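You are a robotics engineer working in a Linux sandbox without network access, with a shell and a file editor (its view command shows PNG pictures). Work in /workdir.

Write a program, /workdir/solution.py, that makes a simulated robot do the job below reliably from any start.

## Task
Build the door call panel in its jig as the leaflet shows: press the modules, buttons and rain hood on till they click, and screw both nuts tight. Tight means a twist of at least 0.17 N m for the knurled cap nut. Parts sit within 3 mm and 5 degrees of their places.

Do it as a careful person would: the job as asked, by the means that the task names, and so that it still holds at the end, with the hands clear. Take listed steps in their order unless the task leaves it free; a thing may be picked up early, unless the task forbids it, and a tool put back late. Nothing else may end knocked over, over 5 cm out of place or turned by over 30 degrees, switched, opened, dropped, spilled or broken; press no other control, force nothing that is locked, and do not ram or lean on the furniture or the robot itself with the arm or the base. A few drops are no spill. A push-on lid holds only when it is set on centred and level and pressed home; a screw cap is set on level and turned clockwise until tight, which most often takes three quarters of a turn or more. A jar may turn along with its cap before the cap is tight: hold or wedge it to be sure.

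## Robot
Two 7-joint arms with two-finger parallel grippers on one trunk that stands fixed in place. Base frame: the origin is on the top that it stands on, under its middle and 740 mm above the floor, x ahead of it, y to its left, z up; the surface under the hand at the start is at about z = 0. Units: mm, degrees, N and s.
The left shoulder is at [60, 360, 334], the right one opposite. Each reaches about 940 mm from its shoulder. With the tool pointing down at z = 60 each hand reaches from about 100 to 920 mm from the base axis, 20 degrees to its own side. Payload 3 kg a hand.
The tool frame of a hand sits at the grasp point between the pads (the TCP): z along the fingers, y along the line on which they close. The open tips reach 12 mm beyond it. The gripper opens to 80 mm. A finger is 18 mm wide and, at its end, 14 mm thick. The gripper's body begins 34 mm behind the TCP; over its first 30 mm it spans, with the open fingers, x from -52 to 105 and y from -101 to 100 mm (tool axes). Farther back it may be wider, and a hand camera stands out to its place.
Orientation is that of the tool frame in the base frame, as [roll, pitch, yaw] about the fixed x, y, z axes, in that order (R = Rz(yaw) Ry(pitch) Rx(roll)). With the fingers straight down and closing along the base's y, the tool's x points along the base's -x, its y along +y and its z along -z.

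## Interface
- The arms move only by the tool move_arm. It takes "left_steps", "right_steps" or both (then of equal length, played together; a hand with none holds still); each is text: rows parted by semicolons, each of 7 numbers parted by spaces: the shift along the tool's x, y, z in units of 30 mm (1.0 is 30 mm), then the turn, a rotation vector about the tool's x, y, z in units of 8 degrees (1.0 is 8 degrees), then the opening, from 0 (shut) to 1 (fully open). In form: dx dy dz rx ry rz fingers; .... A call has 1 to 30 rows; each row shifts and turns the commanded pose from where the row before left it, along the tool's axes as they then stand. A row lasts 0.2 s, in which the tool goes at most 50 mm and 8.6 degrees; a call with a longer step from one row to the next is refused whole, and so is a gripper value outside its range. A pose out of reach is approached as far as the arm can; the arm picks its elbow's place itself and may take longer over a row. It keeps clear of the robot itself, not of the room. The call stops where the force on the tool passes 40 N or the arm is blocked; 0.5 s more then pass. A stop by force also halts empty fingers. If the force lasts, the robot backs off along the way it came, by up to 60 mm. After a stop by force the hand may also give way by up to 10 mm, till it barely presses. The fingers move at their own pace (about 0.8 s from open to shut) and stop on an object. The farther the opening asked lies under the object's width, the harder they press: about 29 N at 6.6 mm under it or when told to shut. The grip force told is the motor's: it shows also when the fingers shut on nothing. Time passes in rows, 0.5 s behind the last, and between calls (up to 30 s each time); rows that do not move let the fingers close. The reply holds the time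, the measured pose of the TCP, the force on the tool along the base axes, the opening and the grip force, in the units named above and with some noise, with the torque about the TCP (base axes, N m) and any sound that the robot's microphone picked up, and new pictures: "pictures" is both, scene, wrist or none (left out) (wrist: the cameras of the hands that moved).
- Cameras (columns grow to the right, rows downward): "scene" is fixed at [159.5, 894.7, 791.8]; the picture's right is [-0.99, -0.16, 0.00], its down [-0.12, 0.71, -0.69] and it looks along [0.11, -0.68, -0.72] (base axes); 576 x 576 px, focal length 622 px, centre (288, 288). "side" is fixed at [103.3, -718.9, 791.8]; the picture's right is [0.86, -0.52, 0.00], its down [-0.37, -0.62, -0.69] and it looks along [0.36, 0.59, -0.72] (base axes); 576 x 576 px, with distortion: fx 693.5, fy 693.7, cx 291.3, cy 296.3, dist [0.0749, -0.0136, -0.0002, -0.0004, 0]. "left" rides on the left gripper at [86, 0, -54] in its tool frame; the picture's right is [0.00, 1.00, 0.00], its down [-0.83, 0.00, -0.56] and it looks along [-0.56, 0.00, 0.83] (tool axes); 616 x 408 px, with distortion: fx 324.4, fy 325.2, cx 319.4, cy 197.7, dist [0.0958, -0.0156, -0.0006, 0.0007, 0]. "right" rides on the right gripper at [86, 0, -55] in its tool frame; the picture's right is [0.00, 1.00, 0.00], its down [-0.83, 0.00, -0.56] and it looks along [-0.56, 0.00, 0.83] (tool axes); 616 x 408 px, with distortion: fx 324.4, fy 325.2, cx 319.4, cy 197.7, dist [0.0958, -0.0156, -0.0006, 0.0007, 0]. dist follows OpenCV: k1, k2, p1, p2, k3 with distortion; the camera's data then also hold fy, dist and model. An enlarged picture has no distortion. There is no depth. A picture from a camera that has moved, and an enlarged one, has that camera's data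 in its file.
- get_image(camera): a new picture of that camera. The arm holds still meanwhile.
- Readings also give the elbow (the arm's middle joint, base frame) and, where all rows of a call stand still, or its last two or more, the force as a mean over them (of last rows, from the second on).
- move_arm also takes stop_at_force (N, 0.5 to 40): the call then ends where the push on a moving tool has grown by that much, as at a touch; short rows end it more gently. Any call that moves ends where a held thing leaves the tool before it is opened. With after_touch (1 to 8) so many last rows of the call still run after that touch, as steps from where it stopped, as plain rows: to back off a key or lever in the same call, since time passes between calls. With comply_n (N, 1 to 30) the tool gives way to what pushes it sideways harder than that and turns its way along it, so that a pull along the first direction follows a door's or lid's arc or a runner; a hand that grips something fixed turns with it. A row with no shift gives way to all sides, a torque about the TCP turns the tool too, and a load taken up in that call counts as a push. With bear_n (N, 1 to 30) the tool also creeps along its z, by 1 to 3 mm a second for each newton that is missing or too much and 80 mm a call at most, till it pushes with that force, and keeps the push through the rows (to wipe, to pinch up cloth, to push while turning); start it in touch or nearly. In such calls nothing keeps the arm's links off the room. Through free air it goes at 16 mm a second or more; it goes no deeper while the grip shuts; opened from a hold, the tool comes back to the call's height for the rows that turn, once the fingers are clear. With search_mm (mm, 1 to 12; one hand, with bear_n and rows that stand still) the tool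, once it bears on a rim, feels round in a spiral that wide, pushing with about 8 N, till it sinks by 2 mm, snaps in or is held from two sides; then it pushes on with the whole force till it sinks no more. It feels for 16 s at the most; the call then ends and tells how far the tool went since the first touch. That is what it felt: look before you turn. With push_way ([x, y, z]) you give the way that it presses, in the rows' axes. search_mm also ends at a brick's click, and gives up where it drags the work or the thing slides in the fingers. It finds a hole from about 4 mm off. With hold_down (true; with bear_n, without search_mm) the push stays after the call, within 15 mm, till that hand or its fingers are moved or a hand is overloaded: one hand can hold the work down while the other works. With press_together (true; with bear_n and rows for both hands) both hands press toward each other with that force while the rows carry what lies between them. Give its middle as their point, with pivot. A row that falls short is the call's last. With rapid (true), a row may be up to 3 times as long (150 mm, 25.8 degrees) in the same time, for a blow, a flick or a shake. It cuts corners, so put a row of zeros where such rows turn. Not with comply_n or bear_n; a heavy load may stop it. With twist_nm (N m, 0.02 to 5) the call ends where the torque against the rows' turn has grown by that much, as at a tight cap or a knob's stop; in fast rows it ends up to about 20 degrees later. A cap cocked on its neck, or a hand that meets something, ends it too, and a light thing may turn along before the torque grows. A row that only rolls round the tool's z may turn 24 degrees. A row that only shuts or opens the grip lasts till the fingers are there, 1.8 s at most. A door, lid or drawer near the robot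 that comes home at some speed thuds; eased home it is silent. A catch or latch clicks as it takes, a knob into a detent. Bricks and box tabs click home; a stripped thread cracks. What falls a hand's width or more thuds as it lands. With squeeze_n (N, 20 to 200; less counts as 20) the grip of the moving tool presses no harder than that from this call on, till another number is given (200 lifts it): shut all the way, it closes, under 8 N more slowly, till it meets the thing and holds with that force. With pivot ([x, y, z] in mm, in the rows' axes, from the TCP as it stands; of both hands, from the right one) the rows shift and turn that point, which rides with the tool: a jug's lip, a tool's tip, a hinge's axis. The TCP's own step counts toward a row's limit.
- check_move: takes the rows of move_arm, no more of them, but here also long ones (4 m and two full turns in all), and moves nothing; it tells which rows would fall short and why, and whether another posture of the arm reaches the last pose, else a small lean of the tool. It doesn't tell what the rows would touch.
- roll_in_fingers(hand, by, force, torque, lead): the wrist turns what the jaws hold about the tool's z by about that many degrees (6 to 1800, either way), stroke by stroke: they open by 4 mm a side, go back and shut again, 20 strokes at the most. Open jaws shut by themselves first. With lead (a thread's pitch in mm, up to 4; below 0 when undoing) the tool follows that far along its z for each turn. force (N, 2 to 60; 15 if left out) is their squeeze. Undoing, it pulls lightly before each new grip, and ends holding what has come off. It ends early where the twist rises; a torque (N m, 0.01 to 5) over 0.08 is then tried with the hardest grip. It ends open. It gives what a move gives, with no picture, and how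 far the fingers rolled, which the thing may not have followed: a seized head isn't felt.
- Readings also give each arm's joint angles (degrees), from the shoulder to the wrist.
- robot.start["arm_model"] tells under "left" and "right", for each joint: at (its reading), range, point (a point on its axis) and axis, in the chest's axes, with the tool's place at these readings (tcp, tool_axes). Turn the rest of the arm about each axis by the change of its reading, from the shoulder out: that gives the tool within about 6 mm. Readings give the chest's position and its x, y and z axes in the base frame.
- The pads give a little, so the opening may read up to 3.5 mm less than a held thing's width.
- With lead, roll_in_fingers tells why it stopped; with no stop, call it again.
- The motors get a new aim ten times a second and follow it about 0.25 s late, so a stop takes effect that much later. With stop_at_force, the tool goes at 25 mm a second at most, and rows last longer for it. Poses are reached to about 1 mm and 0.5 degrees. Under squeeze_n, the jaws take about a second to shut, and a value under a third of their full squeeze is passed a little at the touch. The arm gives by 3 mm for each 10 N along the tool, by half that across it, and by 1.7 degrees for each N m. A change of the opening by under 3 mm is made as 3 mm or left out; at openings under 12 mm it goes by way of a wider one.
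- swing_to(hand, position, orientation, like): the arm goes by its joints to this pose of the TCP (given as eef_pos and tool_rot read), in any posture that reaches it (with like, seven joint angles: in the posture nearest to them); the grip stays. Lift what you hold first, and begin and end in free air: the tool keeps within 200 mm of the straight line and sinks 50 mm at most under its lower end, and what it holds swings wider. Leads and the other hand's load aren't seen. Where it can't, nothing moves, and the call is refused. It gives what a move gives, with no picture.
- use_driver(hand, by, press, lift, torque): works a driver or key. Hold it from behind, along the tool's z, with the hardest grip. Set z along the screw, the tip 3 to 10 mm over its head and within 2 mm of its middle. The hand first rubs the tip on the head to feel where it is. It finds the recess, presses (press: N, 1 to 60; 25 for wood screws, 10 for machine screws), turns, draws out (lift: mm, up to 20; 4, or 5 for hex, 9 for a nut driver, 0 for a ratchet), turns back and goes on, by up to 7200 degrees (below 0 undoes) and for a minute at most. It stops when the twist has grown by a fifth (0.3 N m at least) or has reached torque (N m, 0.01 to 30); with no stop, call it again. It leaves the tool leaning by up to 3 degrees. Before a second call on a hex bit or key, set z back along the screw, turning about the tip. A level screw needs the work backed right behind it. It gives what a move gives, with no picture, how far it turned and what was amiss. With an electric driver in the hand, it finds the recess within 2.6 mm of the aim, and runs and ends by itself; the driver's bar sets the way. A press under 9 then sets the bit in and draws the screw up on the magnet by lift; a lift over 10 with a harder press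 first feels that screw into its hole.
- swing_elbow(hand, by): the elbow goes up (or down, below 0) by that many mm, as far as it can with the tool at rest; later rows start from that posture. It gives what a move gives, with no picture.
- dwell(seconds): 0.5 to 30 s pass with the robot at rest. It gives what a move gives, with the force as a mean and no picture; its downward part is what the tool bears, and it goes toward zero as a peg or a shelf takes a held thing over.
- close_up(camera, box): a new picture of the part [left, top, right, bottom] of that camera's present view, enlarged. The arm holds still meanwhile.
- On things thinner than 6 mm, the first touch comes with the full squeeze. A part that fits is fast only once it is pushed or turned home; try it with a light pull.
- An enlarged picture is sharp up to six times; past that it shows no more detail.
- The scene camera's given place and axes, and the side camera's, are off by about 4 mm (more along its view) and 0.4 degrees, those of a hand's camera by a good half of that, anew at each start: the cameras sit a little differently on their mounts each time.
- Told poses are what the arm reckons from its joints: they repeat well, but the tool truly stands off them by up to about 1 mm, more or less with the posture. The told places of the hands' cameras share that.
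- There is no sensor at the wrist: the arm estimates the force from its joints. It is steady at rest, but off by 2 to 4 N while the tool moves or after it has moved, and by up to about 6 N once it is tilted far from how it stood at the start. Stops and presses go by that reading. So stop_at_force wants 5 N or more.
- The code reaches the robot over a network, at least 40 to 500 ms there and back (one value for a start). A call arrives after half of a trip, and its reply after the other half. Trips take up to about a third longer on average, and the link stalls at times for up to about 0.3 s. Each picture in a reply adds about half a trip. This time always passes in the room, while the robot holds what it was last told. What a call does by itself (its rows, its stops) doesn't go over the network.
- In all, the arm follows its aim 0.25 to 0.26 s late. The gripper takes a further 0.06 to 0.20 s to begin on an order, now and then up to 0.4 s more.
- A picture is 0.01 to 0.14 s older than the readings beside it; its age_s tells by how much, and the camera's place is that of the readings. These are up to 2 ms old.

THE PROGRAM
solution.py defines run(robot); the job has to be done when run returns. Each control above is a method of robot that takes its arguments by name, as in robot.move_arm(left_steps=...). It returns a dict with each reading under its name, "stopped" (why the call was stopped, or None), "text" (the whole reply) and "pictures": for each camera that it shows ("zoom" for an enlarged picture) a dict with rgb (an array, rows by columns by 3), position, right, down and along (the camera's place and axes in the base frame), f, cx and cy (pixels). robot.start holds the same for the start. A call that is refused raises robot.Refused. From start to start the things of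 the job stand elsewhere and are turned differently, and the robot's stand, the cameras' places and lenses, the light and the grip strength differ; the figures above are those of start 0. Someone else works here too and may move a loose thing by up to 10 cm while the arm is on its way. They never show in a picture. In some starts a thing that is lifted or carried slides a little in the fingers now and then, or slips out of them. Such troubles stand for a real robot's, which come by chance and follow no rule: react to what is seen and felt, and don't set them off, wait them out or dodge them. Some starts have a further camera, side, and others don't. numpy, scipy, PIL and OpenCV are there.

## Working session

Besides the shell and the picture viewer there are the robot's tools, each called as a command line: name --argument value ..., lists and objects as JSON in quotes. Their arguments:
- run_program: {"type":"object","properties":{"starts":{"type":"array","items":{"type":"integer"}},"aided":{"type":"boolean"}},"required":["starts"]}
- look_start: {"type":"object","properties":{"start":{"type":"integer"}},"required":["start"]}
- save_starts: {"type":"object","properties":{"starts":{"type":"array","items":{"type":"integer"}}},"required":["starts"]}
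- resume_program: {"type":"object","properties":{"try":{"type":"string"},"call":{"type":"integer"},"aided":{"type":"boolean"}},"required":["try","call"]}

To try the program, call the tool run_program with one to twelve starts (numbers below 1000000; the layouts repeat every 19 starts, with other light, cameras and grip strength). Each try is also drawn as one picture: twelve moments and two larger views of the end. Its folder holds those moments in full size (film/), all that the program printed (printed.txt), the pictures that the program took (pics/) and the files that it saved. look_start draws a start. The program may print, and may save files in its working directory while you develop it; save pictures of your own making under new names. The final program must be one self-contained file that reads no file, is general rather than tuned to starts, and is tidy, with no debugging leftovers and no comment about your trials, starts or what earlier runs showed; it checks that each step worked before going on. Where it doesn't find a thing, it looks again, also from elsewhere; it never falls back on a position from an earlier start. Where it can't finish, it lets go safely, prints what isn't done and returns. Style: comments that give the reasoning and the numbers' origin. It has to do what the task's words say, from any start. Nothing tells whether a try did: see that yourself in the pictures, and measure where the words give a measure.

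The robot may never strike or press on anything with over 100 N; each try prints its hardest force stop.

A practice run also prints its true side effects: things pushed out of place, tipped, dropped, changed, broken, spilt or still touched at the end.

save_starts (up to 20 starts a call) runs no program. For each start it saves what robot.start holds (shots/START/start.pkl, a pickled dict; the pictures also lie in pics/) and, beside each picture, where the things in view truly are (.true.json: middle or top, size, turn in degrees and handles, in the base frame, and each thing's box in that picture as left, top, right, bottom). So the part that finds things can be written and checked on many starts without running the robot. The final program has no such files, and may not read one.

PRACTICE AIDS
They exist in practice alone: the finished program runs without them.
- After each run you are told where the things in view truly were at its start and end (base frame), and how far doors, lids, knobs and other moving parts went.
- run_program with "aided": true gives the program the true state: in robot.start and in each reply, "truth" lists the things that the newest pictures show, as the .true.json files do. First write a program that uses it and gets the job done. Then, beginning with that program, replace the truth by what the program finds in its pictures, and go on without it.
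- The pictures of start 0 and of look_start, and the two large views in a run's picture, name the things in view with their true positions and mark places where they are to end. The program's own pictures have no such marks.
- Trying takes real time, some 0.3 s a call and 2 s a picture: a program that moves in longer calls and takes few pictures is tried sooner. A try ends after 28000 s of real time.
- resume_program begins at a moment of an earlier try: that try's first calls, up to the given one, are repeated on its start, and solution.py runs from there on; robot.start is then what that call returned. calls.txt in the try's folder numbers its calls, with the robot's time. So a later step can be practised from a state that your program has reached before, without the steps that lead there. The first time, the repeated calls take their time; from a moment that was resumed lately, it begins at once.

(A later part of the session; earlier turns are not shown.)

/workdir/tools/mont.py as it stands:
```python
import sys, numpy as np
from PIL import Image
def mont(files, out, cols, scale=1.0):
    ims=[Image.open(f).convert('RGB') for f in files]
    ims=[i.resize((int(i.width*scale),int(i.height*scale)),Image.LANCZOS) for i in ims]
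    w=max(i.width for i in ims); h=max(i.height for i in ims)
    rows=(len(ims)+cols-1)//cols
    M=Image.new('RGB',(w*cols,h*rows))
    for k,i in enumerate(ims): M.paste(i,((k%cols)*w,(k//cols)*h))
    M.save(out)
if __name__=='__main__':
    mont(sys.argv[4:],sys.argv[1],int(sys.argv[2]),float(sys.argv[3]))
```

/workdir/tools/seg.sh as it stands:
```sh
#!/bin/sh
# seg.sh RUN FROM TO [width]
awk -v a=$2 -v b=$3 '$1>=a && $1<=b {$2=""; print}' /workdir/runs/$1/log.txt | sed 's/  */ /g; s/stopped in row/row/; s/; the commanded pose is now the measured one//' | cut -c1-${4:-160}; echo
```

```bash
cd /workdir && tools/seg.sh 054_start4094 705 2000 190 | grep -v "fit view_seat" | head -110; cat src/68_finder.py
```

```text
705 PLAN fascia cpu 94 right cost 0.5 w 48 lean 0/0 G 20.0 0.0 17.5 180.0 0.0 0.0 -> seat
728 fit reach fascia sup 0.90 by [-1.38 -0.16 0.50 0.12 -0.01 -0.18] 435.8 91.6 0.5 -0.0 0.2 -95.1
732 grip r z 18.1 F [0.3, 1.6, 0.9] M [-0.01, 0.19, 0.19] o 47.6 40.2
734 travel r z 100.8 F [0.1, 1.2, 0.9] M [-0.14, 0.06, 0.11] o 0.0 1.0 STOP stopped (right hand): the held thing left the tool
734 TROUBLE the fascia slipped out of the fingers
753 identify 224 0.53 fascia 376.6 135.9 0.9 0.0 -0.2 86.8
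791 inspect fascia 0.57 guess 376.6 135.9 0.9 0.0 -0.2 86.8 now 380.0 140.8 28.4 172.7 -2.2 -93.5
791 PLAN fascia cpu 107
791 TROUBLE no way is found to move the fascia
794 identify 212 0.40 fascia 374.2 71.6 -1.1 0.0 -0.1 86.8
797 identify 228 0.54 fascia 378.1 141.4 -2.2 -0.1 -0.1 -93.3
834 inspect fascia 0.53 guess 378.1 141.4 -2.2 -0.1 -0.1 -93.3 now 378.1 141.4 -2.2 -0.1 -0.1 -93.3
906 inspect fascia 0.57 guess 377.9 141.6 16.2 -5.5 2.3 87.0 now 379.7 140.7 26.7 173.2 -1.9 -93.4
906 PLAN fascia cpu 127
906 TROUBLE no way is found to move the fascia
978 inspect fascia 0.56 guess 379.0 140.2 11.5 -4.6 -0.7 -92.7 now 379.5 139.9 24.6 175.2 0.2 -93.2
978 PLAN fascia cpu 140
978 TROUBLE no way is found to move the fascia
981 identify 226 0.51 fascia 377.8 132.9 -0.2 -0.0 0.1 86.8
1018 inspect fascia 0.58 guess 377.8 132.9 -0.2 -0.0 0.1 86.8 now 374.7 140.3 29.4 -173.0 0.3 -93.2
1018 PLAN fascia cpu 151
1018 TROUBLE no way is found to move the fascia
1022 identify 215 0.42 fascia 374.1 73.0 0.0 0.0 -0.1 86.8
1025 identify 225 0.47 fascia 380.8 180.6 1.2 0.0 0.1 86.7
1035 inspect fascia 0.45 guess 380.8 180.6 1.2 0.0 0.1 86.7 now 380.8 180.6 1.2 0.0 0.1 86.7
1108 inspect fascia 0.57 guess 377.8 139.2 10.7 -2.8 1.2 -93.4 now 374.2 140.5 30.3 -171.2 -0.6 -93.2
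1108 PLAN fascia cpu 171
1108 TROUBLE no way is found to move the fascia
1180 inspect fascia 0.58 guess 378.7 137.1 14.1 -1.1 -1.7 -92.8 now 379.7 140.0 24.0 175.3 0.2 -93.2
1180 PLAN fascia cpu 183
1180 TROUBLE no way is found to move the fascia
1183 identify 233 0.40 fascia 373.5 68.5 -0.9 -0.0 0.0 86.7
1185 identify 49 0.63 nut 48.1 -90.8 0.1 0.0 -0.0 -22.1 | 0.25 hood
1188 identify 229 0.50 fascia 378.7 149.3 0.0 -0.1 0.3 -93.3
1225 inspect fascia 0.58 guess 378.7 149.3 0.0 -0.1 0.3 -93.3 now 380.0 141.2 27.9 173.3 -2.7 -93.4
1225 PLAN fascia cpu 194
1225 TROUBLE no way is found to move the fascia
1228 identify 231 0.40 fascia 373.9 71.1 -1.6 0.0 -0.0 86.8
1230 identify 49 0.69 nut 48.4 -91.0 0.2 0.0 -0.0 18.7 | 0.26 hood
1233 identify 230 0.49 fascia 378.2 141.3 -2.4 -0.0 -0.1 -93.2
1270 inspect fascia 0.55 guess 378.2 141.3 -2.4 -0.0 -0.1 -93.2 now 380.6 140.1 24.6 172.8 0.1 -93.1
1270 PLAN fascia cpu 205
1270 TROUBLE no way is found to move the fascia
1342 inspect fascia 0.56 guess 381.0 137.7 16.2 3.8 -0.3 -92.4 now 374.9 140.6 32.9 -170.6 -0.5 -93.2
1342 PLAN fascia cpu 216
1342 TROUBLE no way is found to move the fascia
1345 identify 215 0.46 fascia 377.6 135.7 1.3 0.0 -0.1 86.8
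1382 inspect fascia 0.60 guess 377.6 135.7 1.3 0.0 -0.1 86.8 now 374.5 140.4 27.6 -172.7 0.3 -93.3
1382 PLAN fascia cpu 226
1382 TROUBLE no way is found to move the fascia
1385 identify 212 0.51 fascia 377.7 133.1 -0.3 -0.0 0.1 86.7
1422 inspect fascia 0.55 guess 377.7 133.1 -0.3 -0.0 0.1 86.7 now 384.6 139.5 26.8 162.5 0.4 -93.3
1422 PLAN fascia cpu 236
1422 TROUBLE no way is found to move the fascia
1493 inspect fascia 0.57 guess 381.7 145.1 10.5 -10.9 0.5 85.9 now 375.0 140.6 29.2 -171.7 -0.8 -93.4
1493 PLAN fascia cpu 248
1493 TROUBLE no way is found to move the fascia
1496 identify 222 0.54 fascia 377.5 133.3 -0.8 -0.0 -0.1 -93.3
1533 inspect fascia 0.58 guess 377.5 133.3 -0.8 -0.0 -0.1 -93.3 now 379.9 140.3 23.7 174.5 0.2 -93.2
1533 PLAN fascia cpu 258
1533 TROUBLE no way is found to move the fascia
1537 identify 220 0.48 fascia 377.7 133.7 -0.1 -0.0 0.2 86.7
1573 inspect fascia 0.61 guess 377.7 133.7 -0.1 -0.0 0.2 86.7 now 379.6 140.0 24.2 174.8 0.1 -93.2
1573 PLAN fascia cpu 268
1573 TROUBLE no way is found to move the fascia
1645 inspect fascia 0.55 guess 379.1 140.8 17.2 -9.2 0.1 87.2 now 375.2 140.4 31.4 -174.5 -0.2 -93.3
1645 PLAN fascia cpu 279
1645 TROUBLE no way is found to move the fascia
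1648 identify 239 0.46 fascia 375.5 98.1 0.3 0.0 0.1 -93.2
1650 identify 49 0.38 nut 375.0 150.2 11.5 -2.4 90.0 -95.6 | 0.38 hood
1652 identify 49 0.34 nut 368.1 241.7 11.5 -179.6 90.0 176.5 | 0.27 hood
1654 identify 49 0.29 nut 371.2 22.2 11.5 -6.6 90.0 114.9 | 0.29 hood
1656 identify 49 0.63 nut 48.4 -90.8 0.1 0.0 0.0 -44.9 | 0.26 hood
1692 inspect fascia 0.51 guess 375.5 98.1 0.3 0.0 0.1 -93.2 now 382.5 136.6 13.0 8.0 0.0 -93.2
1695 identify 230 0.40 fascia 377.5 79.6 0.4 -0.0 0.0 -96.4
1768 inspect fascia 0.56 guess 378.7 138.1 11.9 -0.6 -2.1 -92.8 now 384.1 139.8 24.9 163.2 0.2 -93.3
1768 PLAN fascia cpu 298
1768 TROUBLE no way is found to move the fascia
1771 identify 222 0.53 fascia 377.4 133.4 -0.5 0.0 0.1 86.8
1808 inspect fascia 0.53 guess 377.4 133.4 -0.5 0.0 0.1 86.8 now 375.0 139.9 31.7 -172.7 1.1 -93.3
1811 identify 230 0.50 fascia 379.3 158.9 1.8 0.0 0.0 86.8
1884 inspect fascia 0.54 guess 380.2 143.9 4.9 -11.4 -0.6 86.3 now 374.5 140.4 30.5 -173.3 0.2 -93.2
1895 inspect fascia 0.42 guess 380.1 197.4 34.5 -173.1 -1.7 88.2 now 374.5 140.4 30.5 -173.3 0.2 -93.2
1926 fit chart_mat leaflet sup 0.93 by [-1.30 -2.79 2.37 0.20 0.04 -0.20] 613.7 172.2 2.4 -0.0 0.2 -88.2
1926 identify 188 0.42 fascia 715.5 593.2 -0.3 -0.0 -0.0 -16.4
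1926 identify 211 0.66 fascia 378.5 142.2 -3.1 -0.0 -0.1 -93.2
1926 identify 304 0.36 fascia 749.0 -358.9 -0.3 0.0 -0.0 178.7
1926 identify 489 0.67 fascia 376.4 137.4 -1.2 -0.1 0.2 -93.5
1926 PLAN fascia cpu 320 right cost 1.0 w 48 lean 0/0 G -60.0 0.0 19.5 180.0 0.0 0.0 -> seat
1936 fit reach fascia sup 0.50 by [0.25 1.30 0.40 -0.05 0.01 0.11] 376.7 138.7 -0.8 -0.1 0.2 -93.3
1940 grip r z 18.7 F [-2.5, 1.1, 5.7] M [-0.52, -0.21, 0.11] o 47.6 40.3
1945 fit view_load fascia sup 0.49 by [-1.23 0.09 -1.62 0.19 0.25 0.29]
1945 fit view_load fascia sup 0.49 by [-0.24 0.13 0.87 0.20 0.23 0.18]
1945 fit view_load fascia sup 0.45 by [-4.90 0.24 -6.01 -0.26 1.57 -0.42]
1945 fit view_load fascia sup 0.47 by [-0.41 0.19 0.98 0.29 -0.15 0.27]
1948 lower 10.92
1950 fit view_load fascia sup 0.52 by [0.41 -0.04 -0.09 0.01 -0.10 0.03]
1950 fit view_load fascia sup 0.52 by [-6.36 -0.11 1.81 0.01 0.22 -0.02]
1950 fit view_load fascia sup 0.48 by [2.14 0.10 1.97 -0.63 -0.02 -0.16]
1950 fit view_load fascia sup 0.57 by [1.84 -0.04 1.90 0.17 -0.07 0.03]
1950 fit view_load fascia sup 0.50 by [-0.57 0.38 2.63 -0.88 0.82 -0.49]
1950 HIGH fascia mean [0.11 -0.21 11.28] max 11.7
1951 feel r z 56.4 F [2.8, 1.8, 7.9] M [-0.33, 0.14, 0.15] o 47.6 39.8 the right tool went since the first touch: [-1.2, -1.2, -0.1]
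1953 fit view_load fascia sup 0.55 by [0.56 0.08 -0.20 0.02 0.28 -0.15]
1953 fit view_load fascia sup 0.50 by [1.89 -0.21 1.44 0.28 0.42 -0.13]
1953 fit view_load fascia sup 0.50 by [3.27 0.18 2.05 -0.39 -0.82 -0.00]
1953 fit view_load fascia sup 0.55 by [3.05 -0.13 1.54 0.31 0.47 -0.12]
1953 fit view_load fascia sup 0.57 by [-1.28 0.02 1.68 -0.39 -0.32 -0.15]
1953 fit view_load fascia sup 0.50 by [-2.14 -0.31 8.52 -0.62 -10.65 -1.17]
1953 HIGH fascia mean [-1.74 -1.96 11.06] max 11.3


# ---------------------------------------------------------------------------------------------
# Finding the things
# ---------------------------------------------------------------------------------------------

# A right match mostly scores over 0.6, and a wrong one under 0.4. Between these two bounds, a
# match counts only till a better one is found.
SEEN, SURE = 0.42, 0.55


class Finder:
    def __init__(self, room, arms):
        self.room, self.arms = room, arms

    def overlook(self, x, y, z):
        """Bring a camera to a point, looking about straight down; gives its arm."""
        # The picture's long side should run along the table's depth, and each arm keep to its side.
        yaws = np.arange(0, 360, 30)
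        turns = np.array([turn(z=yaw) @ turn(y=26) @ DOWN for yaw in yaws])
        options = []
        for arm, side in zip(self.arms, (1, -1)):
            tools = np.array([shift(*([x, y, z] - (T @ arm.camera)[:3, 3])) @ T for T in turns])
            postures, costs = arm.postures(tools)
            costs += 2 + side * (2 * np.sin(np.radians(yaws)) - (y - 50) / 100)
            costs[self.room.travel_gap(tools, arm.gap, None) < 15] = np.inf
            options += zip(costs, [arm] * len(yaws), postures, tools)
        for cost, arm, q, tool in sorted(options, key=lambda option: option[0])[:4]:
            if np.isfinite(cost):
                with contextlib.suppress(Trouble):
                    arm.travel(q, tool)
                    arm.grip(80)
                    return arm
        raise Trouble('no camera can be brought there')

    def whole_view(self, arm):
        """A picture of all that the hand sees; the first one also calibrates its camera."""
        if arm.mat is None:
            view = arm.look()
            camera, support = fit_mount(view)
            if support > 0.6:
                arm.camera, arm.mat = camera, view.mat
        return arm.look()

    def missing(self, is_long):
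        return [t for t in self.room.things if t.score < SURE and t.shape.is_long == is_long]

    def find_long(self, views):
        for thing in self.missing(True):
            for view in views:
                cells = on_ground(view, self.room.unexplained(view, thing))
                spots = GROUND[::2, ::2][ndimage.binary_dilation(cells, iterations=2)[::2, ::2]]
                for score, _, pose in identify(view, {thing.kind: 0}, spots, 10)[:1]:
                    if score > max(thing.score, SEEN):
                        thing.put(pose, score)

    def patches(self, view):
        """Corners of the ground round each unexplained patch that could be a small part or two."""
        count, labels = cv2.connectedComponents(cv2.morphologyEx(
            self.room.unexplained(view, *self.missing(False)), cv2.MORPH_CLOSE, np.ones((5, 5))))
        found = []
        for label in range(1, count):
            uv = np.argwhere(labels == label)[:, ::-1]
            places = view.ground(uv, 10)
            low, high = places.min(0), places.max(0)
            area = len(uv) * (norm(low - view.eye) / view.f) ** 2
            # A nut covers 400 square mm, the hood up to 4000.
            if area > 150 and norm(high - low) < 170 and view.inside(uv, 3).all():
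                found.append((low, high))
        return sorted(found, key=lambda corners: norm(sum(corners) / 2 - view.eye))

    def find_small(self, arm, view):
        tried = []
        while self.missing(False):
            fresh = [(low, high) for low, high in self.patches(view)
                     if all(norm(low - a) + norm(high - b) > 15 for a, b in tried)]
            if not fresh:
                return
            tried.append(fresh[0])
            low, high = fresh[0]
            middle, (dx, dy, _) = (low + high) / 2, np.maximum((high - low) / 2 - 15, 15)
            zoom = arm.look(middle + np.outer((-1, 1), [dx + 30, dy + 30, 0]))
            spots = middle[:2] + np.mgrid[-dx:dx + 1:5, -dy:dy + 1:5].reshape(2, -1).T
            # Of two nuts, the less sure one is sought. A part that was surely seen elsewhere has to
            # match much better here; upside down, the buttons all look alike.
            loose = {t.kind: t for t in sorted(self.room.things, key=lambda t: -t.score)
                     if not t.seated and not t.shape.is_long}
            kinds = {kind: 0.1 * (thing.score >= SURE) for kind, thing in loose.items()}
            for score, kind, pose in identify(zoom, kinds, spots, 5):
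                if score > max(loose[kind].score, SEEN):
                    loose[kind].put(pose, score)
                    break

    def scan(self, x, y, z):
        """Look down from a point: forget the loose things that are gone, and find missing ones."""
        arm = self.overlook(x, y, z)
        view = self.whole_view(arm)
        for thing in self.room.things:
            if thing.pose is not None and not thing.seated:
                # Out of sight a thing scores 0.3, so it is kept; the bare mat scores next to 0.
                if paint_scores(view, paint_template(*thing.item), thing.pose[None]) < 0.22:
                    thing.lose()
        self.find_long([view])
        self.find_small(arm, view)

    def survey(self, dx=0, dy=0):
        """Chart the whole table from four points, 520 mm up; each sees 600 mm of its width."""
        points = [(350 + dx, y + dy, 520) for y in (590, 220, -450, -110)]
        views = [self.whole_view(self.overlook(*point)) for point in points]
        bare = self.room.chart_mat(views)
        self.find_long(views)
        for point in points[::-1]:
            if self.missing(False) or self.missing(True):
                self.scan(*point)
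        self.room.chart_clutter(views, bare)

    def views_round(self, thing, point, height, corners=None):
        """Pictures from three sides of a point, in which what was to be expected counts less."""
        x, y, _ = point.clip((260, -600, 0), (480, 700, 0))     # between the bases and the leaflet
        views = []
        for dx, dy in ((90, 0), (-40, -100), (-40, 100)):
            with contextlib.suppress(Trouble):
                view = self.overlook(x + dx, y + dy, height).look(corners)
                view.paints = view.paints * (1 - 0.6 * self.room.expected(view, thing)[..., None])
                views.append(view)
        if len(views) < 2:
            raise Trouble('no camera can be brought there')
        return views

    def rummage(self, thing, point):
        """Look round a point for a thing that may lie on others, or lean against them."""
        shape, views = thing.shape, self.views_round(thing, point, 500)
        cells = np.mgrid[-220:221:5, -220:221:5, 5:66:10].reshape(3, -1).T + point * (1, 1, 0)
        cells = cells[self.room.on_mat(cells)]
        # Where its paints show unexpectedly in all pictures, something like it is.
        likeness = np.zeros(len(cells))
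        for view in views:
            uv = (view.project(cells) + 1.5).clip(0, np.array(view.rgb.shape[1::-1])).astype(int)
            maps = view.open_paints[..., np.unique(shape.paints)].max(2)
            likeness += cv2.blur(maps, (7, 7))[uv[:, 1], uv[:, 0]]
        cells, tried = cells[np.argsort(-likeness)[:3000]], []
        guesses = [guess for rest in shape.rests
                   for guess in tumble_search(views, shape, rest, 50, cells, 15)]
        for _, guess in sorted(guesses, key=lambda entry: -entry[0]):
            middle = apply(guess, shape.middle)
            if len(tried) < 3 and all(norm(middle - other) > 40 for other in tried):
                tried.append(middle)
                if self.inspect(thing, guess) >= SURE:
                    return

    def inspect(self, thing, guess):
        """Settle from close by how a thing lies, if it is about where it is guessed to be."""
        shape, middle = thing.shape, apply(guess, thing.shape.middle)
        corners = apply(guess, box_corners(shape.bounds + (-20, 20)))
        views = self.views_round(thing, middle, 470 if shape.is_long else 330, corners)
        # By paint alone a narrow face fits within a wide one, so the edges tell the leans apart.
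        rows, template = [], paint_template(shape)
        for rest, lean in itertools.product(shape.rests, (5, 20, 50)):
            for _, guess in tumble_search(views, shape, rest, lean, middle[None], 3):
                pose, support = settle(shape, guess, views, *aslant(shape, guess, 2.5))
                paint = np.mean([paint_scores(view, template, pose[None]) for view in views])
                count = sum(len(view.visible(shape, pose)) for view in views)
                rows.append((pose, paint, support, count))
        poses, paints, supports, counts = map(np.array, zip(*rows))
        # A face that shows few edges finds them all more easily.
        scores = paints ** 0.5 * (0.2 + supports * (counts / max(counts.max(), 1)) ** 0.2)
        if scores.max() > max(thing.score, SEEN):
            thing.put(poses[scores.argmax()], scores.max(), aslant=True)
        return scores.max()

    def seek(self, thing):
        """Look for a thing round where it was last, then all over the table, then on the panel."""
        looks = [functools.partial(self.survey, *offset) for offset in ((-80, 90), (70, -90))]
        if thing.last_seen is not None:
            x, y, _ = thing.last_seen.clip((230, -600, 0), (480, 700, 0))
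            near = [functools.partial(self.scan, *at, 450) for at in ((x, y), (x + 60, y + 90))]
            # Where the quick look has misled before, the thorough one comes first.
            near.insert(0 if thing.searches % 3 == 2 else 2,
                        functools.partial(self.rummage, thing, thing.last_seen))
            looks = near + looks
        jig = self.room.things[0]
        if jig.seated:
            looks.append(functools.partial(self.rummage, thing, jig.middle))
        thing.searches += 1
        for look in looks:
            with contextlib.suppress(Trouble):
                look()
                if SEEN < thing.score < SURE and not thing.aslant:
                    self.inspect(thing, thing.pose)
            if thing.score >= SURE:
                break
        return thing.pose is not None
```

```bash
cd /workdir && cd runs/054_start4094 && ls o0728* o0753* o0791* o0834* o1936* o1950* o1945* pics | head -20; python3 ../../tools/mont.py ../../view/a.png 2 0.9 o0728_reach_fascia.jpg o0753_id_fascia.jpg o0791_inspect0.jpg o1936_reach_fascia.jpg o1950_view_load_fascia.jpg film/$(ls film | tail -1)
```

```text
o0728_reach_fascia.jpg
o0753_id_fascia.jpg
o0791_inspect0.jpg
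o0834_inspect0.jpg
o1936_reach_fascia.jpg
o1945_view_load_fascia.jpg
o1950_view_load_fascia.jpg

pics:
000_left.json
000_left.png
000_right.json
000_right.png
000_scene.json
000_scene.png
000_side.json
000_side.png
015_zoom.json
015_zoom.png
017_zoom.json
```

View /workdir/view/a.png

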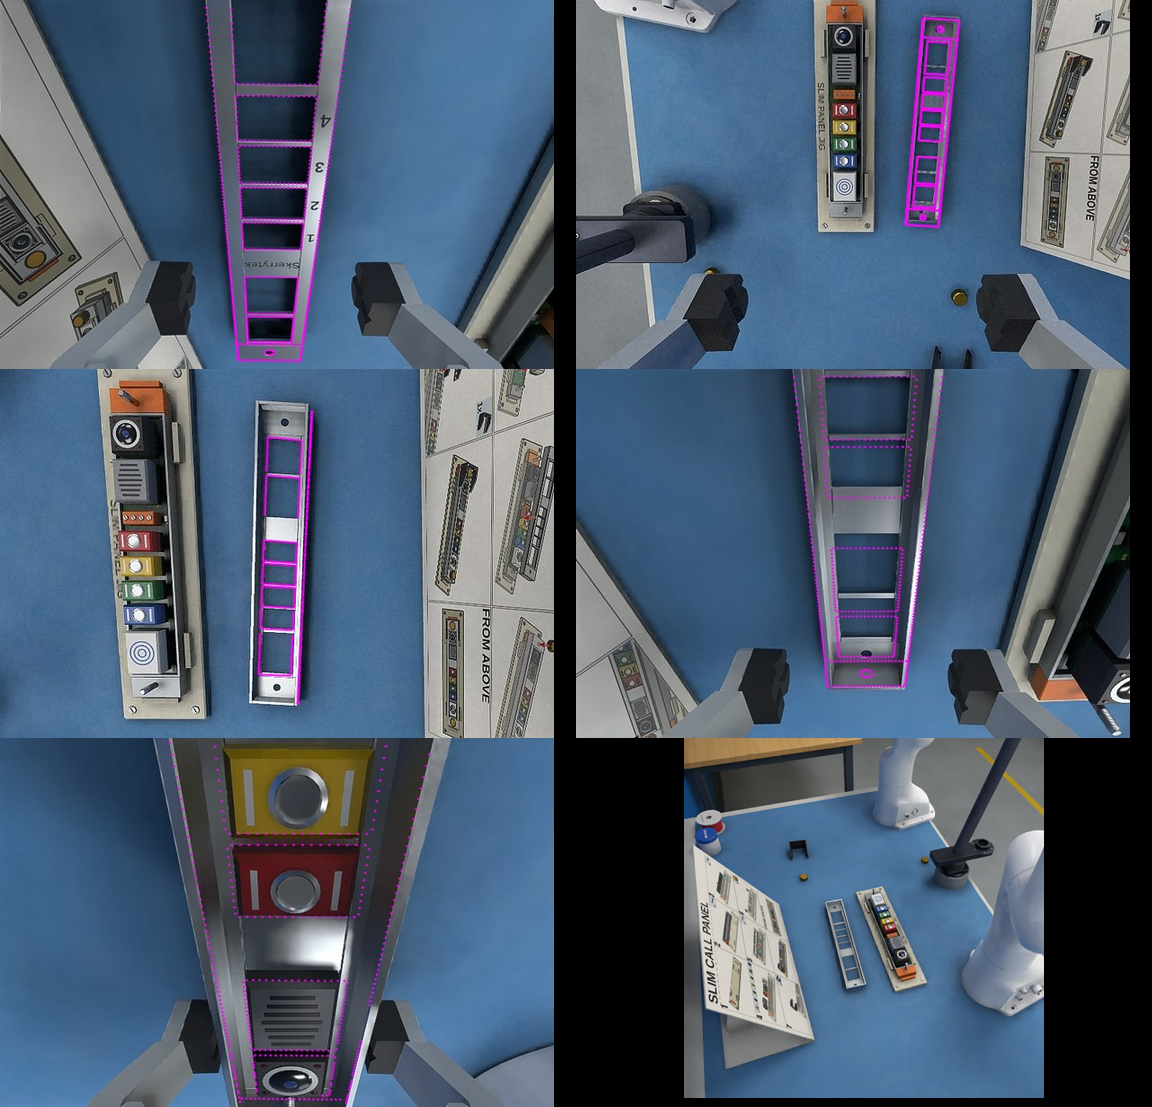

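```bash
cd /workdir && ls runs | wc -l; for f in $(grep -lE "the (fascia|board|backplate) slipped" runs/*/log.txt); do d=$(dirname $f); awk -v d=$(basename $d) '/the (fascia|board|backplate) slipped/{k=$5; on=1; c=$1; last=""} on && (/identify/||/inspect/) && $0 ~ k {last=$0} on && /PLAN/{gsub(/ +/," ",last); sub(/.*(now|fascia|board|backplate) /,"",last); print d, c, k, "|", substr(last,1,48), "|", $7; on=0}' $f; done | sort -t_ -k2 | awk '{key=$3 substr($1,5) $2; if(!(key in s)){s[key]=1; print}}'; echo; echo full runs: $(grep -l "PLAN backplate" runs/*/log.txt | wc -l)
```

```text
140
038_start3013 79 backplate | 285.6 191.2 24.0 -90.0 0.0 -88.7  | 
038_start3019 75 backplate | 328.0 310.0 43.0 -180.0 0.0 -90.3  | 
046_start4014 214 board | 572.2 -90.7 -0.3 0.0 0.1 -155.6  | right
048_start4037 113 board | 366.4 414.8 0.2 -0.0 -0.0 4.4  | right
048_start4044 167 board | 474.4 -30.5 0.2 -0.0 0.0 79.9  | right
048_start4044 911 fascia | 439.6 260.5 1.1 0.5 0.5 -88.9 | right
048_start4044 985 fascia | 439.2 261.5 0.3 0.6 0.3 -88.7 | right
048_start4060 178 board | 567.6 -152.0 -1.1 -0.0 0.0 5.8  | right
048_start4062 117 board | 316.7 520.5 0.4 0.0 0.1 155.9  | left
049_start4066 200 backplate | 257.1 99.7 11.6 -1.1 -0.0 -89.9 | right
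049_start4066 85 backplate | 258.1 99.5 12.2 4.1 -0.6 -90.0 | left
049_start4070 849 fascia | 441.1 274.8 1.0 1.0 0.2 -86.2 | right
049_start4076 182 board | 314.2 171.5 5.5 -14.2 0.1 -90.1 | right
049_start4080 133 board | 402.9 630.7 0.8 -0.0 0.0 76.7  | left
054_start4086 124 board | 244.6 528.5 0.1 -0.0 0.1 -17.6  | left
054_start4094 734 fascia | 380.0 140.8 28.4 172.7 -2.2 -93.5 | 

full runs: 79
```

```bash
cd /workdir && cat src/30_fit.py src/35_search.py | sed -n '1,420p'
```

```text
# ---------------------------------------------------------------------------------------------
# Fitting a shape's edges to pictures
# ---------------------------------------------------------------------------------------------

def camera_pose(picture):
    T = shift(*picture['position'])
    axes = np.column_stack([picture[key] for key in ('right', 'down', 'along')])
    T[:3, :3] = Rotation.from_matrix(axes).as_matrix()
    return T


class View:
    """An undistorted picture with its camera's pose (x right, y down, z along the view)."""

    def __init__(self, picture, pose, mat=None):
        self.rgb = np.asarray(picture['rgb'])
        self.f = picture['f']
        self.centre = np.array([picture['cx'], picture['cy']]) - 0.5    # pixel middles at integers
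        self.pose = pose
        self.mat = mat_colour(self.rgb) if mat is None else mat
        self.blockers = []      # (shape, pose) of what is known to stand in the picture
        self.robot = np.zeros((0, 4))       # spheres round the robot's links: x, y, z, radius
        self.smooth = cv2.GaussianBlur(self.rgb.astype(np.float32), (0, 0), 0.8)

    def paints(self):
        return paint_maps(self.smooth, self.mat)

    def hidden(self):
        """The pixels that the robot and the blockers take up."""
        v, u = np.indices(self.rgb.shape[:2])[:, ::4, ::4]
        rays = np.dstack([u - self.centre[0], v - self.centre[1], np.full(u.shape, self.f)])
        centres = apply(inverse(self.pose), self.robot[:, :3])
        along = (rays / np.linalg.norm(rays, axis=2, keepdims=True) @ centres.T).clip(min=0)
        hit = (np.square(centres).sum(1) - along ** 2 < self.robot[:, 3] ** 2).any(2)
        robot = cv2.resize(hit.astype(np.uint8), self.rgb.shape[1::-1]) > 0
        return robot | self.covered(self.blockers, 2)

    def open_paints(self):
        """The paint maps with a border; there and behind the robot, any paint may be."""
        maps = np.where(self.hidden[..., None], 0.3, self.paints)
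        return np.pad(maps, ((1, 1), (1, 1), (0, 0)), constant_values=0.3)

    @property
    def eye(self):
        return self.pose[:3, 3]

    def project(self, points):
        p = apply(inverse(self.pose), points)
        return self.f * p[..., :2] / np.maximum(p[..., 2:], 1.0) + self.centre

    def ground(self, uv, z=0.0):
        """Where the rays through some pixels meet a level plane."""
        rays = np.c_[(uv - self.centre) / self.f, np.ones(len(uv))] @ self.pose[:3, :3].T
        return self.eye + rays * (z - self.eye[2]) / np.minimum(rays[:, 2:], -0.05)

    def inside(self, uv, margin=0):
        rows, cols = self.rgb.shape[:2]
        return ((uv >= margin) & (uv <= np.array([cols, rows]) - 1 - margin)).all(-1)

    def outline(self, corners):
        return cv2.convexHull(self.project(corners).clip(-9000, 9000).round().astype(np.int32))

    def covered(self, items, grow=1):
        """The pixels that some (shape, pose) take up."""
        mask = np.zeros(self.rgb.shape[:2], np.uint8)
        for shape, T in items:
            for _, corners in shape.solids:
                cv2.fillConvexPoly(mask, self.outline(apply(T, corners)), 1)
        return cv2.dilate(mask, None, iterations=grow) > 0

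    def visible(self, shape, T):
        """Indices of the shape's edge points that this view shows."""
        points = apply(T, shape.points)
        uv = self.project(points)
        index = np.flatnonzero(self.inside(uv, 4))
        for other, U in [(shape, T), *self.blockers]:
            back = inverse(U)
            index = index[~other.hides(apply(back, self.eye), apply(back, points[index]))]
        # Lines that are seen end on, or behind each other, must not outweigh the rest.
        cells = uv[index] // (0.8 * self.f / norm(points.mean(0) - self.eye))
        return np.sort(index[np.unique(cells @ (1, 4096), return_index=True)[1]])


def sample(image, uv):
    """Bilinear samples of an image at an n x m x 2 array of pixel places."""
    uv = uv.astype(np.float32)
    return cv2.remap(image, uv[..., 0], uv[..., 1], cv2.INTER_LINEAR,
                     borderMode=cv2.BORDER_REPLICATE)


class Profiles:
    """The picture's edges that run beside a shape's edge points, up to `reach` mm off.

    Per point: `jacobian`, how a nudge of the shape about the centre moves it across its edge;
    `places` (mm across) and `strengths` (0 to 1) of the edges found that way, pixel by pixel.
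    """

    def __init__(self, view, shape, T, index, reach, centre):
        points = apply(T, shape.points[index])
        uv = view.project(points)
        along = view.project(points + 0.1 * shape.tangents[index] @ T[:3, :3].T) - uv
        self.scale = view.f / np.maximum((points - view.eye) @ view.pose[:3, 2], 1.0)   # px per mm
        length = np.linalg.norm(along, axis=1) + 1e-9
        along /= length[:, None]
        across = along[:, ::-1] * [-1, 1]
        slant = (across * (uv - view.centre)).sum(1, keepdims=True) / view.f
        direction = np.hstack([across, -slant]) @ view.pose[:3, :3].T
        self.jacobian = np.hstack([direction, np.cross(points - centre, direction) * math.pi / 180])

        n = int(np.clip(reach * self.scale.max(), 3, 120)) + 2
        steps = np.arange(-n, n + 1.0)
        grid = uv[:, None] + across[:, None] * steps[None, :, None]
        before, here, after = (sample(view.smooth, grid + k * along[:, None]) for k in (-2, 0, 2))
        profile = (before + here + after) / 3
        slope = np.linalg.norm(profile[:, 2:] - profile[:, :-2], axis=2) / 2
        # An edge that crosses the model's at a wide angle belongs to something else.
        lengthwise = np.linalg.norm(after - before, axis=2)[:, 2:-2] / 4
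        left, peak, right = slope[:, :-2], slope[:, 1:-1], slope[:, 2:]
        is_peak = (peak > left) & (peak >= right) & (lengthwise < 0.7 * peak)
        is_peak &= (length > 0.02 * self.scale)[:, None]      # not seen end on
        fraction = 0.5 * (left - right) / np.minimum(left - 2 * peak + right, -1e-9)
        self.places = (steps[2:-2] + is_peak * fraction) / self.scale[:, None]
        # Contrast makes an edge as strong in the shade as in the light; the offset keeps the
        # grain in black areas from counting. Grain gives up to 0.015, real edges 0.04 and more.
        contrast = peak / (profile[:, 2:-2].mean(2) + 25)
        self.strengths = is_peak * contrast ** 3 / (contrast ** 3 + 0.03 ** 3)

    def support(self, nudges, tolerance):
        """For each nudge, the number of points that then lie on an edge."""
        sigma = max(tolerance * self.scale.mean(), 0.9)
        table = ndimage.gaussian_filter1d(self.strengths, sigma, mode='constant')
        table = np.pad(np.minimum(table * sigma * math.sqrt(2 * math.pi), 1), ((0, 0), (1, 1)))
        column = (nudges @ self.jacobian.T) * self.scale + table.shape[1] / 2
        return table[np.arange(len(table)), column.clip(0, table.shape[1] - 1).astype(int)].sum(1)

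    def nearest(self, tolerance):
        """Per point: the offset to the edges close by, a weight for it, and its support."""
        sigma = np.maximum(tolerance, 0.9 / self.scale)[:, None]
        belief = self.strengths * np.exp(-0.5 * (self.places / sigma) ** 2)
        total = belief.sum(1)
        return (belief * self.places).sum(1) / (total + 1e-9), total / (total + 0.15), belief.max(1)


def fit_pose(shape, guess, views, freedom, axes=np.eye(4)):
    """Pull a guessed pose onto the pictures' edges.

    freedom: how far the pose is likely to be off the guess, along and about the given axes.
    Gives the pose and the share of the visible edge points that lie on a picture's edge.
    """
    basis = np.kron(np.eye(2), axes[:3, :3]) * freedom      # x is the nudge in these units
    centre = apply(guess, shape.middle)

    def pose(x):
        return nudge(guess, basis @ x, centre)

    def profiles(x, shown, reach):
        return [Profiles(view, shape, pose(x), index, reach, centre + (basis @ x)[:3])
                for view, index in shown]

    def showing(x, most):
        shown = [(view, view.visible(shape, pose(x))) for view in views]
        return [(view, i[::len(i) // most + 1]) for view, i in shown if len(i) >= 8]

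    # Edges run side by side a millimetre or two apart, so the whole range is searched first:
    # the best of many random nudges breed ever closer ones.
    rng, shown = np.random.default_rng(0), showing(np.zeros(6), 250)
    if not shown:
        return guess, 0.0
    moves = np.vstack([p.jacobian for p in profiles(np.zeros(6), shown, 0)]) @ basis
    effect = np.sqrt(np.square(moves).mean(0)) + 1e-6
    tolerance, count = norm(effect), len(moves)
    found = profiles(np.zeros(6), shown, 3 * tolerance)
    x = np.vstack([np.zeros(6), rng.normal(0, 1, (1500, 6))])
    for tolerance in tolerance / np.array([4, 7, 12, 20]):
        merit = sum(p.support(x @ basis.T, tolerance) for p in found) / count
        best = x[np.argsort(0.004 * np.square(x).sum(1) - merit)[:40]]
        steps = rng.normal(0, 1, (20, *best.shape)) * np.minimum(tolerance / effect, 0.5)
        x = np.vstack([best, *(best + steps)])

    x = best[0]
    for tolerance in (max(2 * tolerance, 0.4), max(tolerance, 0.25), 0.2):
        shown = showing(x, 500)
        if not shown:
            return guess, 0.0
        for _ in range(3):
            A, b, support = np.eye(6), -x, []
            for p in profiles(x, shown, 2.5 * tolerance):
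                offset, weight, seen = p.nearest(tolerance)
                # Neighbouring points share their errors, so each counts for less than one.
                J, weight = p.jacobian @ basis, weight / (0.3 + 2 * tolerance) ** 2
                A, b = A + J.T @ (J * weight[:, None]), b + J.T @ (weight * offset)
                support.append(seen)
            x = x + np.linalg.solve(A, b)
    return pose(x), float(np.concatenate(support).mean())


# ---------------------------------------------------------------------------------------------
# Searching a picture for a shape
# ---------------------------------------------------------------------------------------------

def paint_template(shape, T=None, rim=0):
    """Sample points of a shape, as it lies in a pose or any way up: place, normal and paint.

    A rim of mat, so many mm outside the shape, keeps it from matching inside something larger.
    """
    up = np.zeros(3) if T is None else T[2, :3]
    rows = np.c_[shape.skin, shape.normals, shape.paints][shape.normals @ up > -0.5]
    # Small patches of another paint tell the ends apart, so they get more than their share.
    groups = [rows[rows[:, 6] == paint] for paint in np.unique(rows[:, 6])]
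    rows = [group[:min(90, int(2.5 * len(group) ** 0.5))] for group in groups]
    if rim:
        level, height = np.delete(np.eye(3), np.abs(up).argmax(), 0), shape.size @ np.abs(up)
        for t in np.linspace(-0.9, 0.9, 12):
            for side in np.array([(1, t), (-1, t), (t, 1), (t, -1)]) @ level:
                place = shape.middle + side * (shape.size / 2 + rim) - up * height / 2
                # With this normal the point faces the eye unless the shape stands before it.
                normal = (np.trunc(side) * min(height, 25) / rim + up) / 2
                rows.append([np.r_[place, normal, 0]])
    return np.vstack(rows).astype(np.float32)


def paint_scores(view, template, poses):
    """For each pose, the share of the template's points that show in their paint."""
    cx, cy = view.centre + 1.5      # one for the maps' border, and a half for rounding
    lens = np.array([[view.f, 0, cx], [0, view.f, cy], [0, 0, 1]])
    places = np.c_[template[:, :3], np.ones(len(template), np.float32)].T
    paints = template[:, 6].astype(np.int32)
    rows, cols, _ = view.open_paints.shape
    scores = []
    for T in np.array_split(poses, len(poses) // 2000 + 1):
        p = (lens @ (inverse(view.pose) @ T)[:, :3]).astype(np.float32).reshape(-1, 4) @ places
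        depth = np.maximum(p[2::3], 1)
        u = (p[0::3] / depth).clip(0, cols - 1).astype(np.int32)
        v = (p[1::3] / depth).clip(0, rows - 1).astype(np.int32)
        sight = np.einsum('nij,ni->nj', T[:, :3, :3], view.eye - T[:, :3, 3]).astype(np.float32)
        facing = np.maximum(sight @ template[:, 3:6].T, 0)
        fits = view.open_paints.ravel()[(v * cols + u) * len(PAINTS) + paints]
        scores.append((fits * facing).sum(1) / (facing.sum(1) + 1e-6))
    return np.concatenate(scores)


def level_steps(steps):
    """Poses from rows of x, y and yaw."""
    T = np.tile(np.eye(4), (len(steps), 1, 1))
    c, s = np.cos(np.radians(steps[:, 2])), np.sin(np.radians(steps[:, 2]))
    T[:, 0, 0], T[:, 0, 1], T[:, 1, 0], T[:, 1, 1], T[:, :2, 3] = c, -s, s, c, steps[:, :2]
    return T


def paint_search(view, shape, rest, spots, pitch, count):
    """The best few (score, pose) of a resting shape over spots that lie `pitch` apart."""
    template = paint_template(shape, rest, 0.7 * pitch)
    reach = np.linalg.norm(apply(rest, shape.corners)[:, :2], axis=1).max()
    twist = min(30, math.degrees(1.5 * pitch / reach))
    turns = len(shape.symmetries) if abs(rest[2, 2]) > 0.9 else 1
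    yaws = np.arange(0, 360 / turns, twist)
    steps = np.c_[np.repeat(spots[:, :2], len(yaws), 0), np.tile(yaws, len(spots))]

    def rate(steps):
        return paint_scores(view, template, level_steps(steps) @ rest)

    def distinct(steps, scores, count):
        kept = []
        while len(kept) < count and scores.max(initial=0) > 0:
            kept.append(scores.argmax())
            off = steps - steps[kept[-1]]
            turned = np.abs((off[:, 2] * turns + 180) % 360 - 180) / turns
            scores = np.where((np.hypot(*off[:, :2].T) < reach / 2) & (turned < 35), 0, scores)
        return kept

    steps = steps[distinct(steps, rate(steps), 5 * count)]
    if not len(steps):
        return []
    around = np.array(list(itertools.product((0, -1, 1), repeat=3))) * [pitch, pitch, twist]
    for scale in (0.7, 0.5, 0.3, 0.15):
        tried = steps[:, None] + scale * around
        scores = rate(tried.reshape(-1, 3)).reshape(len(steps), -1)
        steps, scores = tried[np.arange(len(steps)), scores.argmax(1)], scores.max(1)
    return [(scores[i], level_steps(steps)[i] @ rest) for i in distinct(steps, scores, count)]


def lying(shape, error):
    """The freedom of a thing on the table whose ends are known to so many mm."""
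    return [error, error, 0.5, 0.1, 0.1, min(120 * error / shape.size.max(), 8)]


def aslant(shape, pose, error):
    """The freedom of a thing that may lie any way, and its axes. From above, heights show least."""
    roll, swing = 120 * error / shape.size[1], 120 * error / shape.size.max()
    return [error, error, 2 * error, roll, 2 * swing, swing], turn(z=heading(pose[:3, 0]))


def settle(shape, guess, views, freedom, axes=np.eye(4)):
    """fit_pose for a thing that is newly found, and may lie any way up.

    A nut looks alike from both ends, but for the hole that shows as a dark middle.
    """
    for _ in range(2):
        T, support = fit_pose(shape, guess, views, freedom, axes)
        if shape is not SHAPES['nut'] or abs(T[2, 2]) < 0.5:
            return T, support
        upright = T[2, 2] > 0
        rings = apply(T, [circle(0, 0, r, shape.size[2] * upright) for r in (1.5, 7)])
        middle, face = np.median(sample(views[0].smooth, views[0].project(rings))[..., 0], axis=1)
        if upright == (middle > 0.6 * face):
            return T, support
        guess = T @ shift(z=shape.size[2]) @ turn(x=180)
    return T, 0.0


def confirm(view, shape, guess):
    """Fit a guess to the edges; gives (score, pose), where paint and edges must both agree."""
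    T, support = settle(shape, guess, [view], lying(shape, 2.5))
    paint = paint_scores(view, paint_template(shape, T, 4), T[None])[0]
    return paint * (1 + support) / 2, T


def oddness(shape, rest):
    """A handicap for a match: things mostly lie as low as they can, and seldom upside down."""
    heights = [apply(T, shape.corners)[:, 2].max() for T in (rest, *shape.rests)]
    return 0.005 * (heights[0] - min(heights)) + 0.1 * (rest[2, 2] < -0.5)


def identify(view, kinds, spots, pitch):
    """What may lie at some spots: (score, kind, pose) for the likeliest few, the best first.

    kinds: for each kind that is sought, a handicap that comes off its scores.
    """
    rough = [(score - oddness(SHAPES[kind], rest) - kinds[kind], kind, T)
             for kind in kinds for rest in SHAPES[kind].rests[:1 if SHAPES[kind].is_long else None]
             for score, T in paint_search(view, SHAPES[kind], rest, spots, pitch, 2)]
    rough.sort(key=lambda entry: -entry[0])
    found = []
    for rank, (_, kind, guess) in enumerate(rough[:10]):
        shape = SHAPES[kind]
        # Paint tells little of a thing's turn, so the best guesses are tried turned too.
        yaws = (0, 180) if shape.is_long else (0, -22, 22, 45, -90, 90, 180)
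        for yaw in yaws if rank < 2 else (0,):
            turned = nudge(guess, np.r_[0, 0, 0, 0, 0, yaw], apply(guess, shape.middle))
            score, T = confirm(view, shape, turned)
            found.append((score - oddness(shape, T) - kinds[kind], kind, T))
    return sorted(found, key=lambda entry: -entry[0])


def scatter(poses, shape, error, rng):
    """The poses, each shifted and turned at random by about so many mm."""
    steps = np.tile(np.eye(4), (len(poses), 1, 1))
    by, about = rng.normal(0, error, (2, len(poses), 3))
    about *= 120 / np.array([shape.size[1], *[shape.size.max()] * 2])
    steps[:, :3, :3] = Rotation.from_rotvec(about, degrees=True).as_matrix()
    steps[:, :3, 3] = by + shape.middle - steps[:, :3, :3] @ shape.middle
    return poses @ steps


def tumble_search(views, shape, rest, lean, middles, count):
    """The best few poses of a shape near one of some points, leaning off a rest by so many degrees.

    Of many random poses the best ones breed, each apart from the others, in ever smaller steps.
    """
    rng, template = np.random.default_rng(0), paint_template(shape)

    def rate(poses):
        lowest = (poses[:, 2, :3] @ box_corners(shape.bounds).T).min(1) + poses[:, 2, 3]
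        scores = np.mean([paint_scores(view, template, poses) for view in views], axis=0)
        leans = np.degrees(np.arccos((poses[:, 2, :3] @ rest[2, :3]).clip(-1, 1)))
        return scores - 0.02 * (np.maximum(-2 - lowest, 0) + np.maximum(leans - lean, 0))

    poses = level_steps(np.c_[np.zeros((40000, 2)), rng.uniform(0, 360, 40000)]) @ rest
    poses[:, :3, 3] = rng.choice(middles, len(poses)) - poses[:, :3, :3] @ shape.middle
    poses = scatter(poses, shape, 4, rng)
    poses = poses[np.argsort(-rate(poses))[:120]]
    for error in (6, 5, 4, 3, 2, 2, 1, 1):
        tried = scatter(np.tile(poses, (40, 1, 1)), shape, error, rng)
        tried[:len(poses)] = poses
        scores = rate(tried).reshape(40, -1)
        poses = tried.reshape(40, -1, 4, 4)[scores.argmax(0), np.arange(len(poses))]
    kept = []
    for score, T in sorted(zip(scores.max(0), poses), key=lambda entry: -entry[0]):
        if all(corner_miss(shape, T @ S, U) > 6 for _, U in kept for S in shape.symmetries):
            kept.append((score, T))
        if len(kept) == count:
            break
    return kept


def corner_miss(shape, A, B):
    """How far a shape's corners lie apart in two poses, at the most."""
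    return np.linalg.norm(apply(A, shape.corners) - apply(B, shape.corners), axis=1).max()


def fit_mount(view):
    """How a hand's camera truly sits on the tool, from where the fingertips show in its picture."""
    (fingers, tool), view.blockers = view.blockers[0], []
    # Mounts are off by about 1.5 mm across the view, 2.5 mm along it, and 0.2 degrees.
    seen, support = fit_pose(fingers, tool, [view], [2, 2, 3, 0.2, 0.2, 0.2], view.pose)
    return inverse(seen) @ view.pose, support
```

```bash
cd /workdir && sed -n '/^def hand_boxes/,/^def box_corners/p' src/50_chain.py; grep -n "TIP\b\|^DOWN" src/50_chain.py | head -5; cat tools/why.py | head -40; grep -h "view_load \(fascia\|backplate\)" runs/054*/log.txt | awk '$8>0.6' | cut -c14-100 | head -12; grep -n "rests" src/*.py
```

```text
def hand_boxes(gap, stroke=0.0):
    """The hand as boxes in the tool frame, n x 3 x (low, high). The first six are the fingers,
    on their way from a gap to one that is wider by the stroke; the last is the wrist."""
    g, h = gap / 2, (gap + stroke) / 2
    finger = [(9, h + 14, -6, TIP), (10.5, h + 20, -12, -6), (11, h + 27, -34, -12)]
    boxes = [[(-x, x), sorted((g * side, y * side)), (z0, z1)]
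             for x, y, z0, z1 in finger for side in (-1, 1)]
    return np.array(boxes + [
        [(-20, 20), (-102, 102), (-100, -34)], [(-32, 32), (-82, 82), (-100, -60)],   # body
        [(0, 108), (-22, 22), (-90, -60)], [(77, 98), (-22, 22), (-60, -47)],         # camera
        [(-53, 0), (-16, 16), (-80, -42)], [(-50, 50), (-50, 50), (-170, -100)]])     # plug, wrist


def box_corners(boxes):
8:DOWN = turn(y=180)      # fingers down, closing along y
9:TIP = 12.0              # how far the fingertips reach beyond the TCP
21:    finger = [(9, h + 14, -6, TIP), (10.5, h + 20, -12, -6), (11, h + 27, -34, -12)]
"""why.py RUN CALL KIND: picks and relay spots as the planner rates them"""
import sys; a=sys.argv[1:]; sys.argv=['x']; sys.path.insert(0,'/workdir/tools')
from dry import *
r,job=make(int(a[0].split('start')[1])); restore(job,pickle.load(open('/workdir/runs/%s/state_%04d.pkl'%(a[0],int(a[1])),'rb')))
t=[p for p in job.parts if p.kind==a[2] and not p.fitted][0]; P=job.planner
P.obstacles,P.rated=job.room.obstacles([t]),{}
G=grasps(t.shape); lc=lean_costs(t.pose@G.poses,45); rc=P.room_costs(t,t.pose,np.isfinite(lc),True); c=G.costs+lc+rc
for arm in job.arms:
    rows=[]
    for w in np.unique(G.ways[np.isfinite(c)]):
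        g=np.where(G.ways==w,c,np.inf).argmin(); rr=P.reach_costs(arm,(t.pose@G.poses[g])[None])[0]
        if np.isfinite(rr): rows.append((c[g]+rr,'w%d l%d g%.1f room%.1f reach%.1f'%(G.widths[g],lean(t.pose@G.poses[g]),G.costs[g],rc[g],rr)))
    print(arm.name,[x for _,x in sorted(rows)[:6]])
for spot in itertools.islice(P.spots(t.pose,job.seat(t)),12):
    ms=P.to_table(t,t.pose,spot,t.shape.rests[0]); print(spot[:2],['%s%.1f+%.1f'%(m.arm.name[0],m.cost,P.to_seat(t,m.result,job.seat(t)).cost) for m in ms[:5]])
 fit view_load backplate sup 0.86 by [1.34 -0.37 0.61 0.35 0.03 0.15] 
 fit view_load backplate sup 0.86 by [-0.12 0.01 -0.04 -0.09 -0.56 -0.02] 
 fit view_load backplate sup 0.83 by [0.53 -0.15 -1.09 0.13 0.95 -0.14] 
 fit view_load fascia sup 0.76 by [-0.28 -0.23 0.50 0.07 -0.18 -0.13] 
 fit view_load fascia sup 0.84 by [0.09 -0.05 -0.08 0.07 -0.10 0.03] 
 fit view_load backplate sup 0.87 by [0.06 0.20 0.05 -0.12 0.12 0.13] 
 fit view_load backplate sup 0.86 by [-0.25 -0.01 0.53 0.05 -0.65 -0.02] 
 fit view_load backplate sup 0.83 by [-0.12 0.72 0.17 -0.44 -0.08 0.67] 
 fit view_load fascia sup 0.77 by [0.29 -0.08 -0.34 -0.10 -0.08 0.28] 
 fit view_load fascia sup 0.82 by [-0.03 -0.05 -0.03 -0.36 -0.16 -0.01] 
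 fit view_load backplate sup 0.90 by [-0.24 -0.31 -0.01 0.27 -0.32 -0.02] 
 fit view_load backplate sup 0.84 by [0.12 -0.03 -0.74 -0.07 0.35 -0.13] 
src/20_shapes.py:97:    def rests(self):
src/20_shapes.py:99:        rests = []
src/20_shapes.py:102:                       for S in self.symmetries for T in rests):
src/20_shapes.py:104:                rests.append(shift(-x, -y, -apply(R, self.corners)[:, 2].min()) @ R)
src/20_shapes.py:105:        return [T for T in rests if T[2, 3] < 100]      # a long part does not stand on its end
src/35_search.py:126:    heights = [apply(T, shape.corners)[:, 2].max() for T in (rest, *shape.rests)]
src/35_search.py:136:             for kind in kinds for rest in SHAPES[kind].rests[:1 if SHAPES[kind].is_long else None]
src/65_grasp.py:242:        for rest in thing.shape.rests:
src/68_finder.py:142:        guesses = [guess for rest in shape.rests
src/68_finder.py:158:        for rest, lean in itertools.product(shape.rests, (5, 20, 50)):
```

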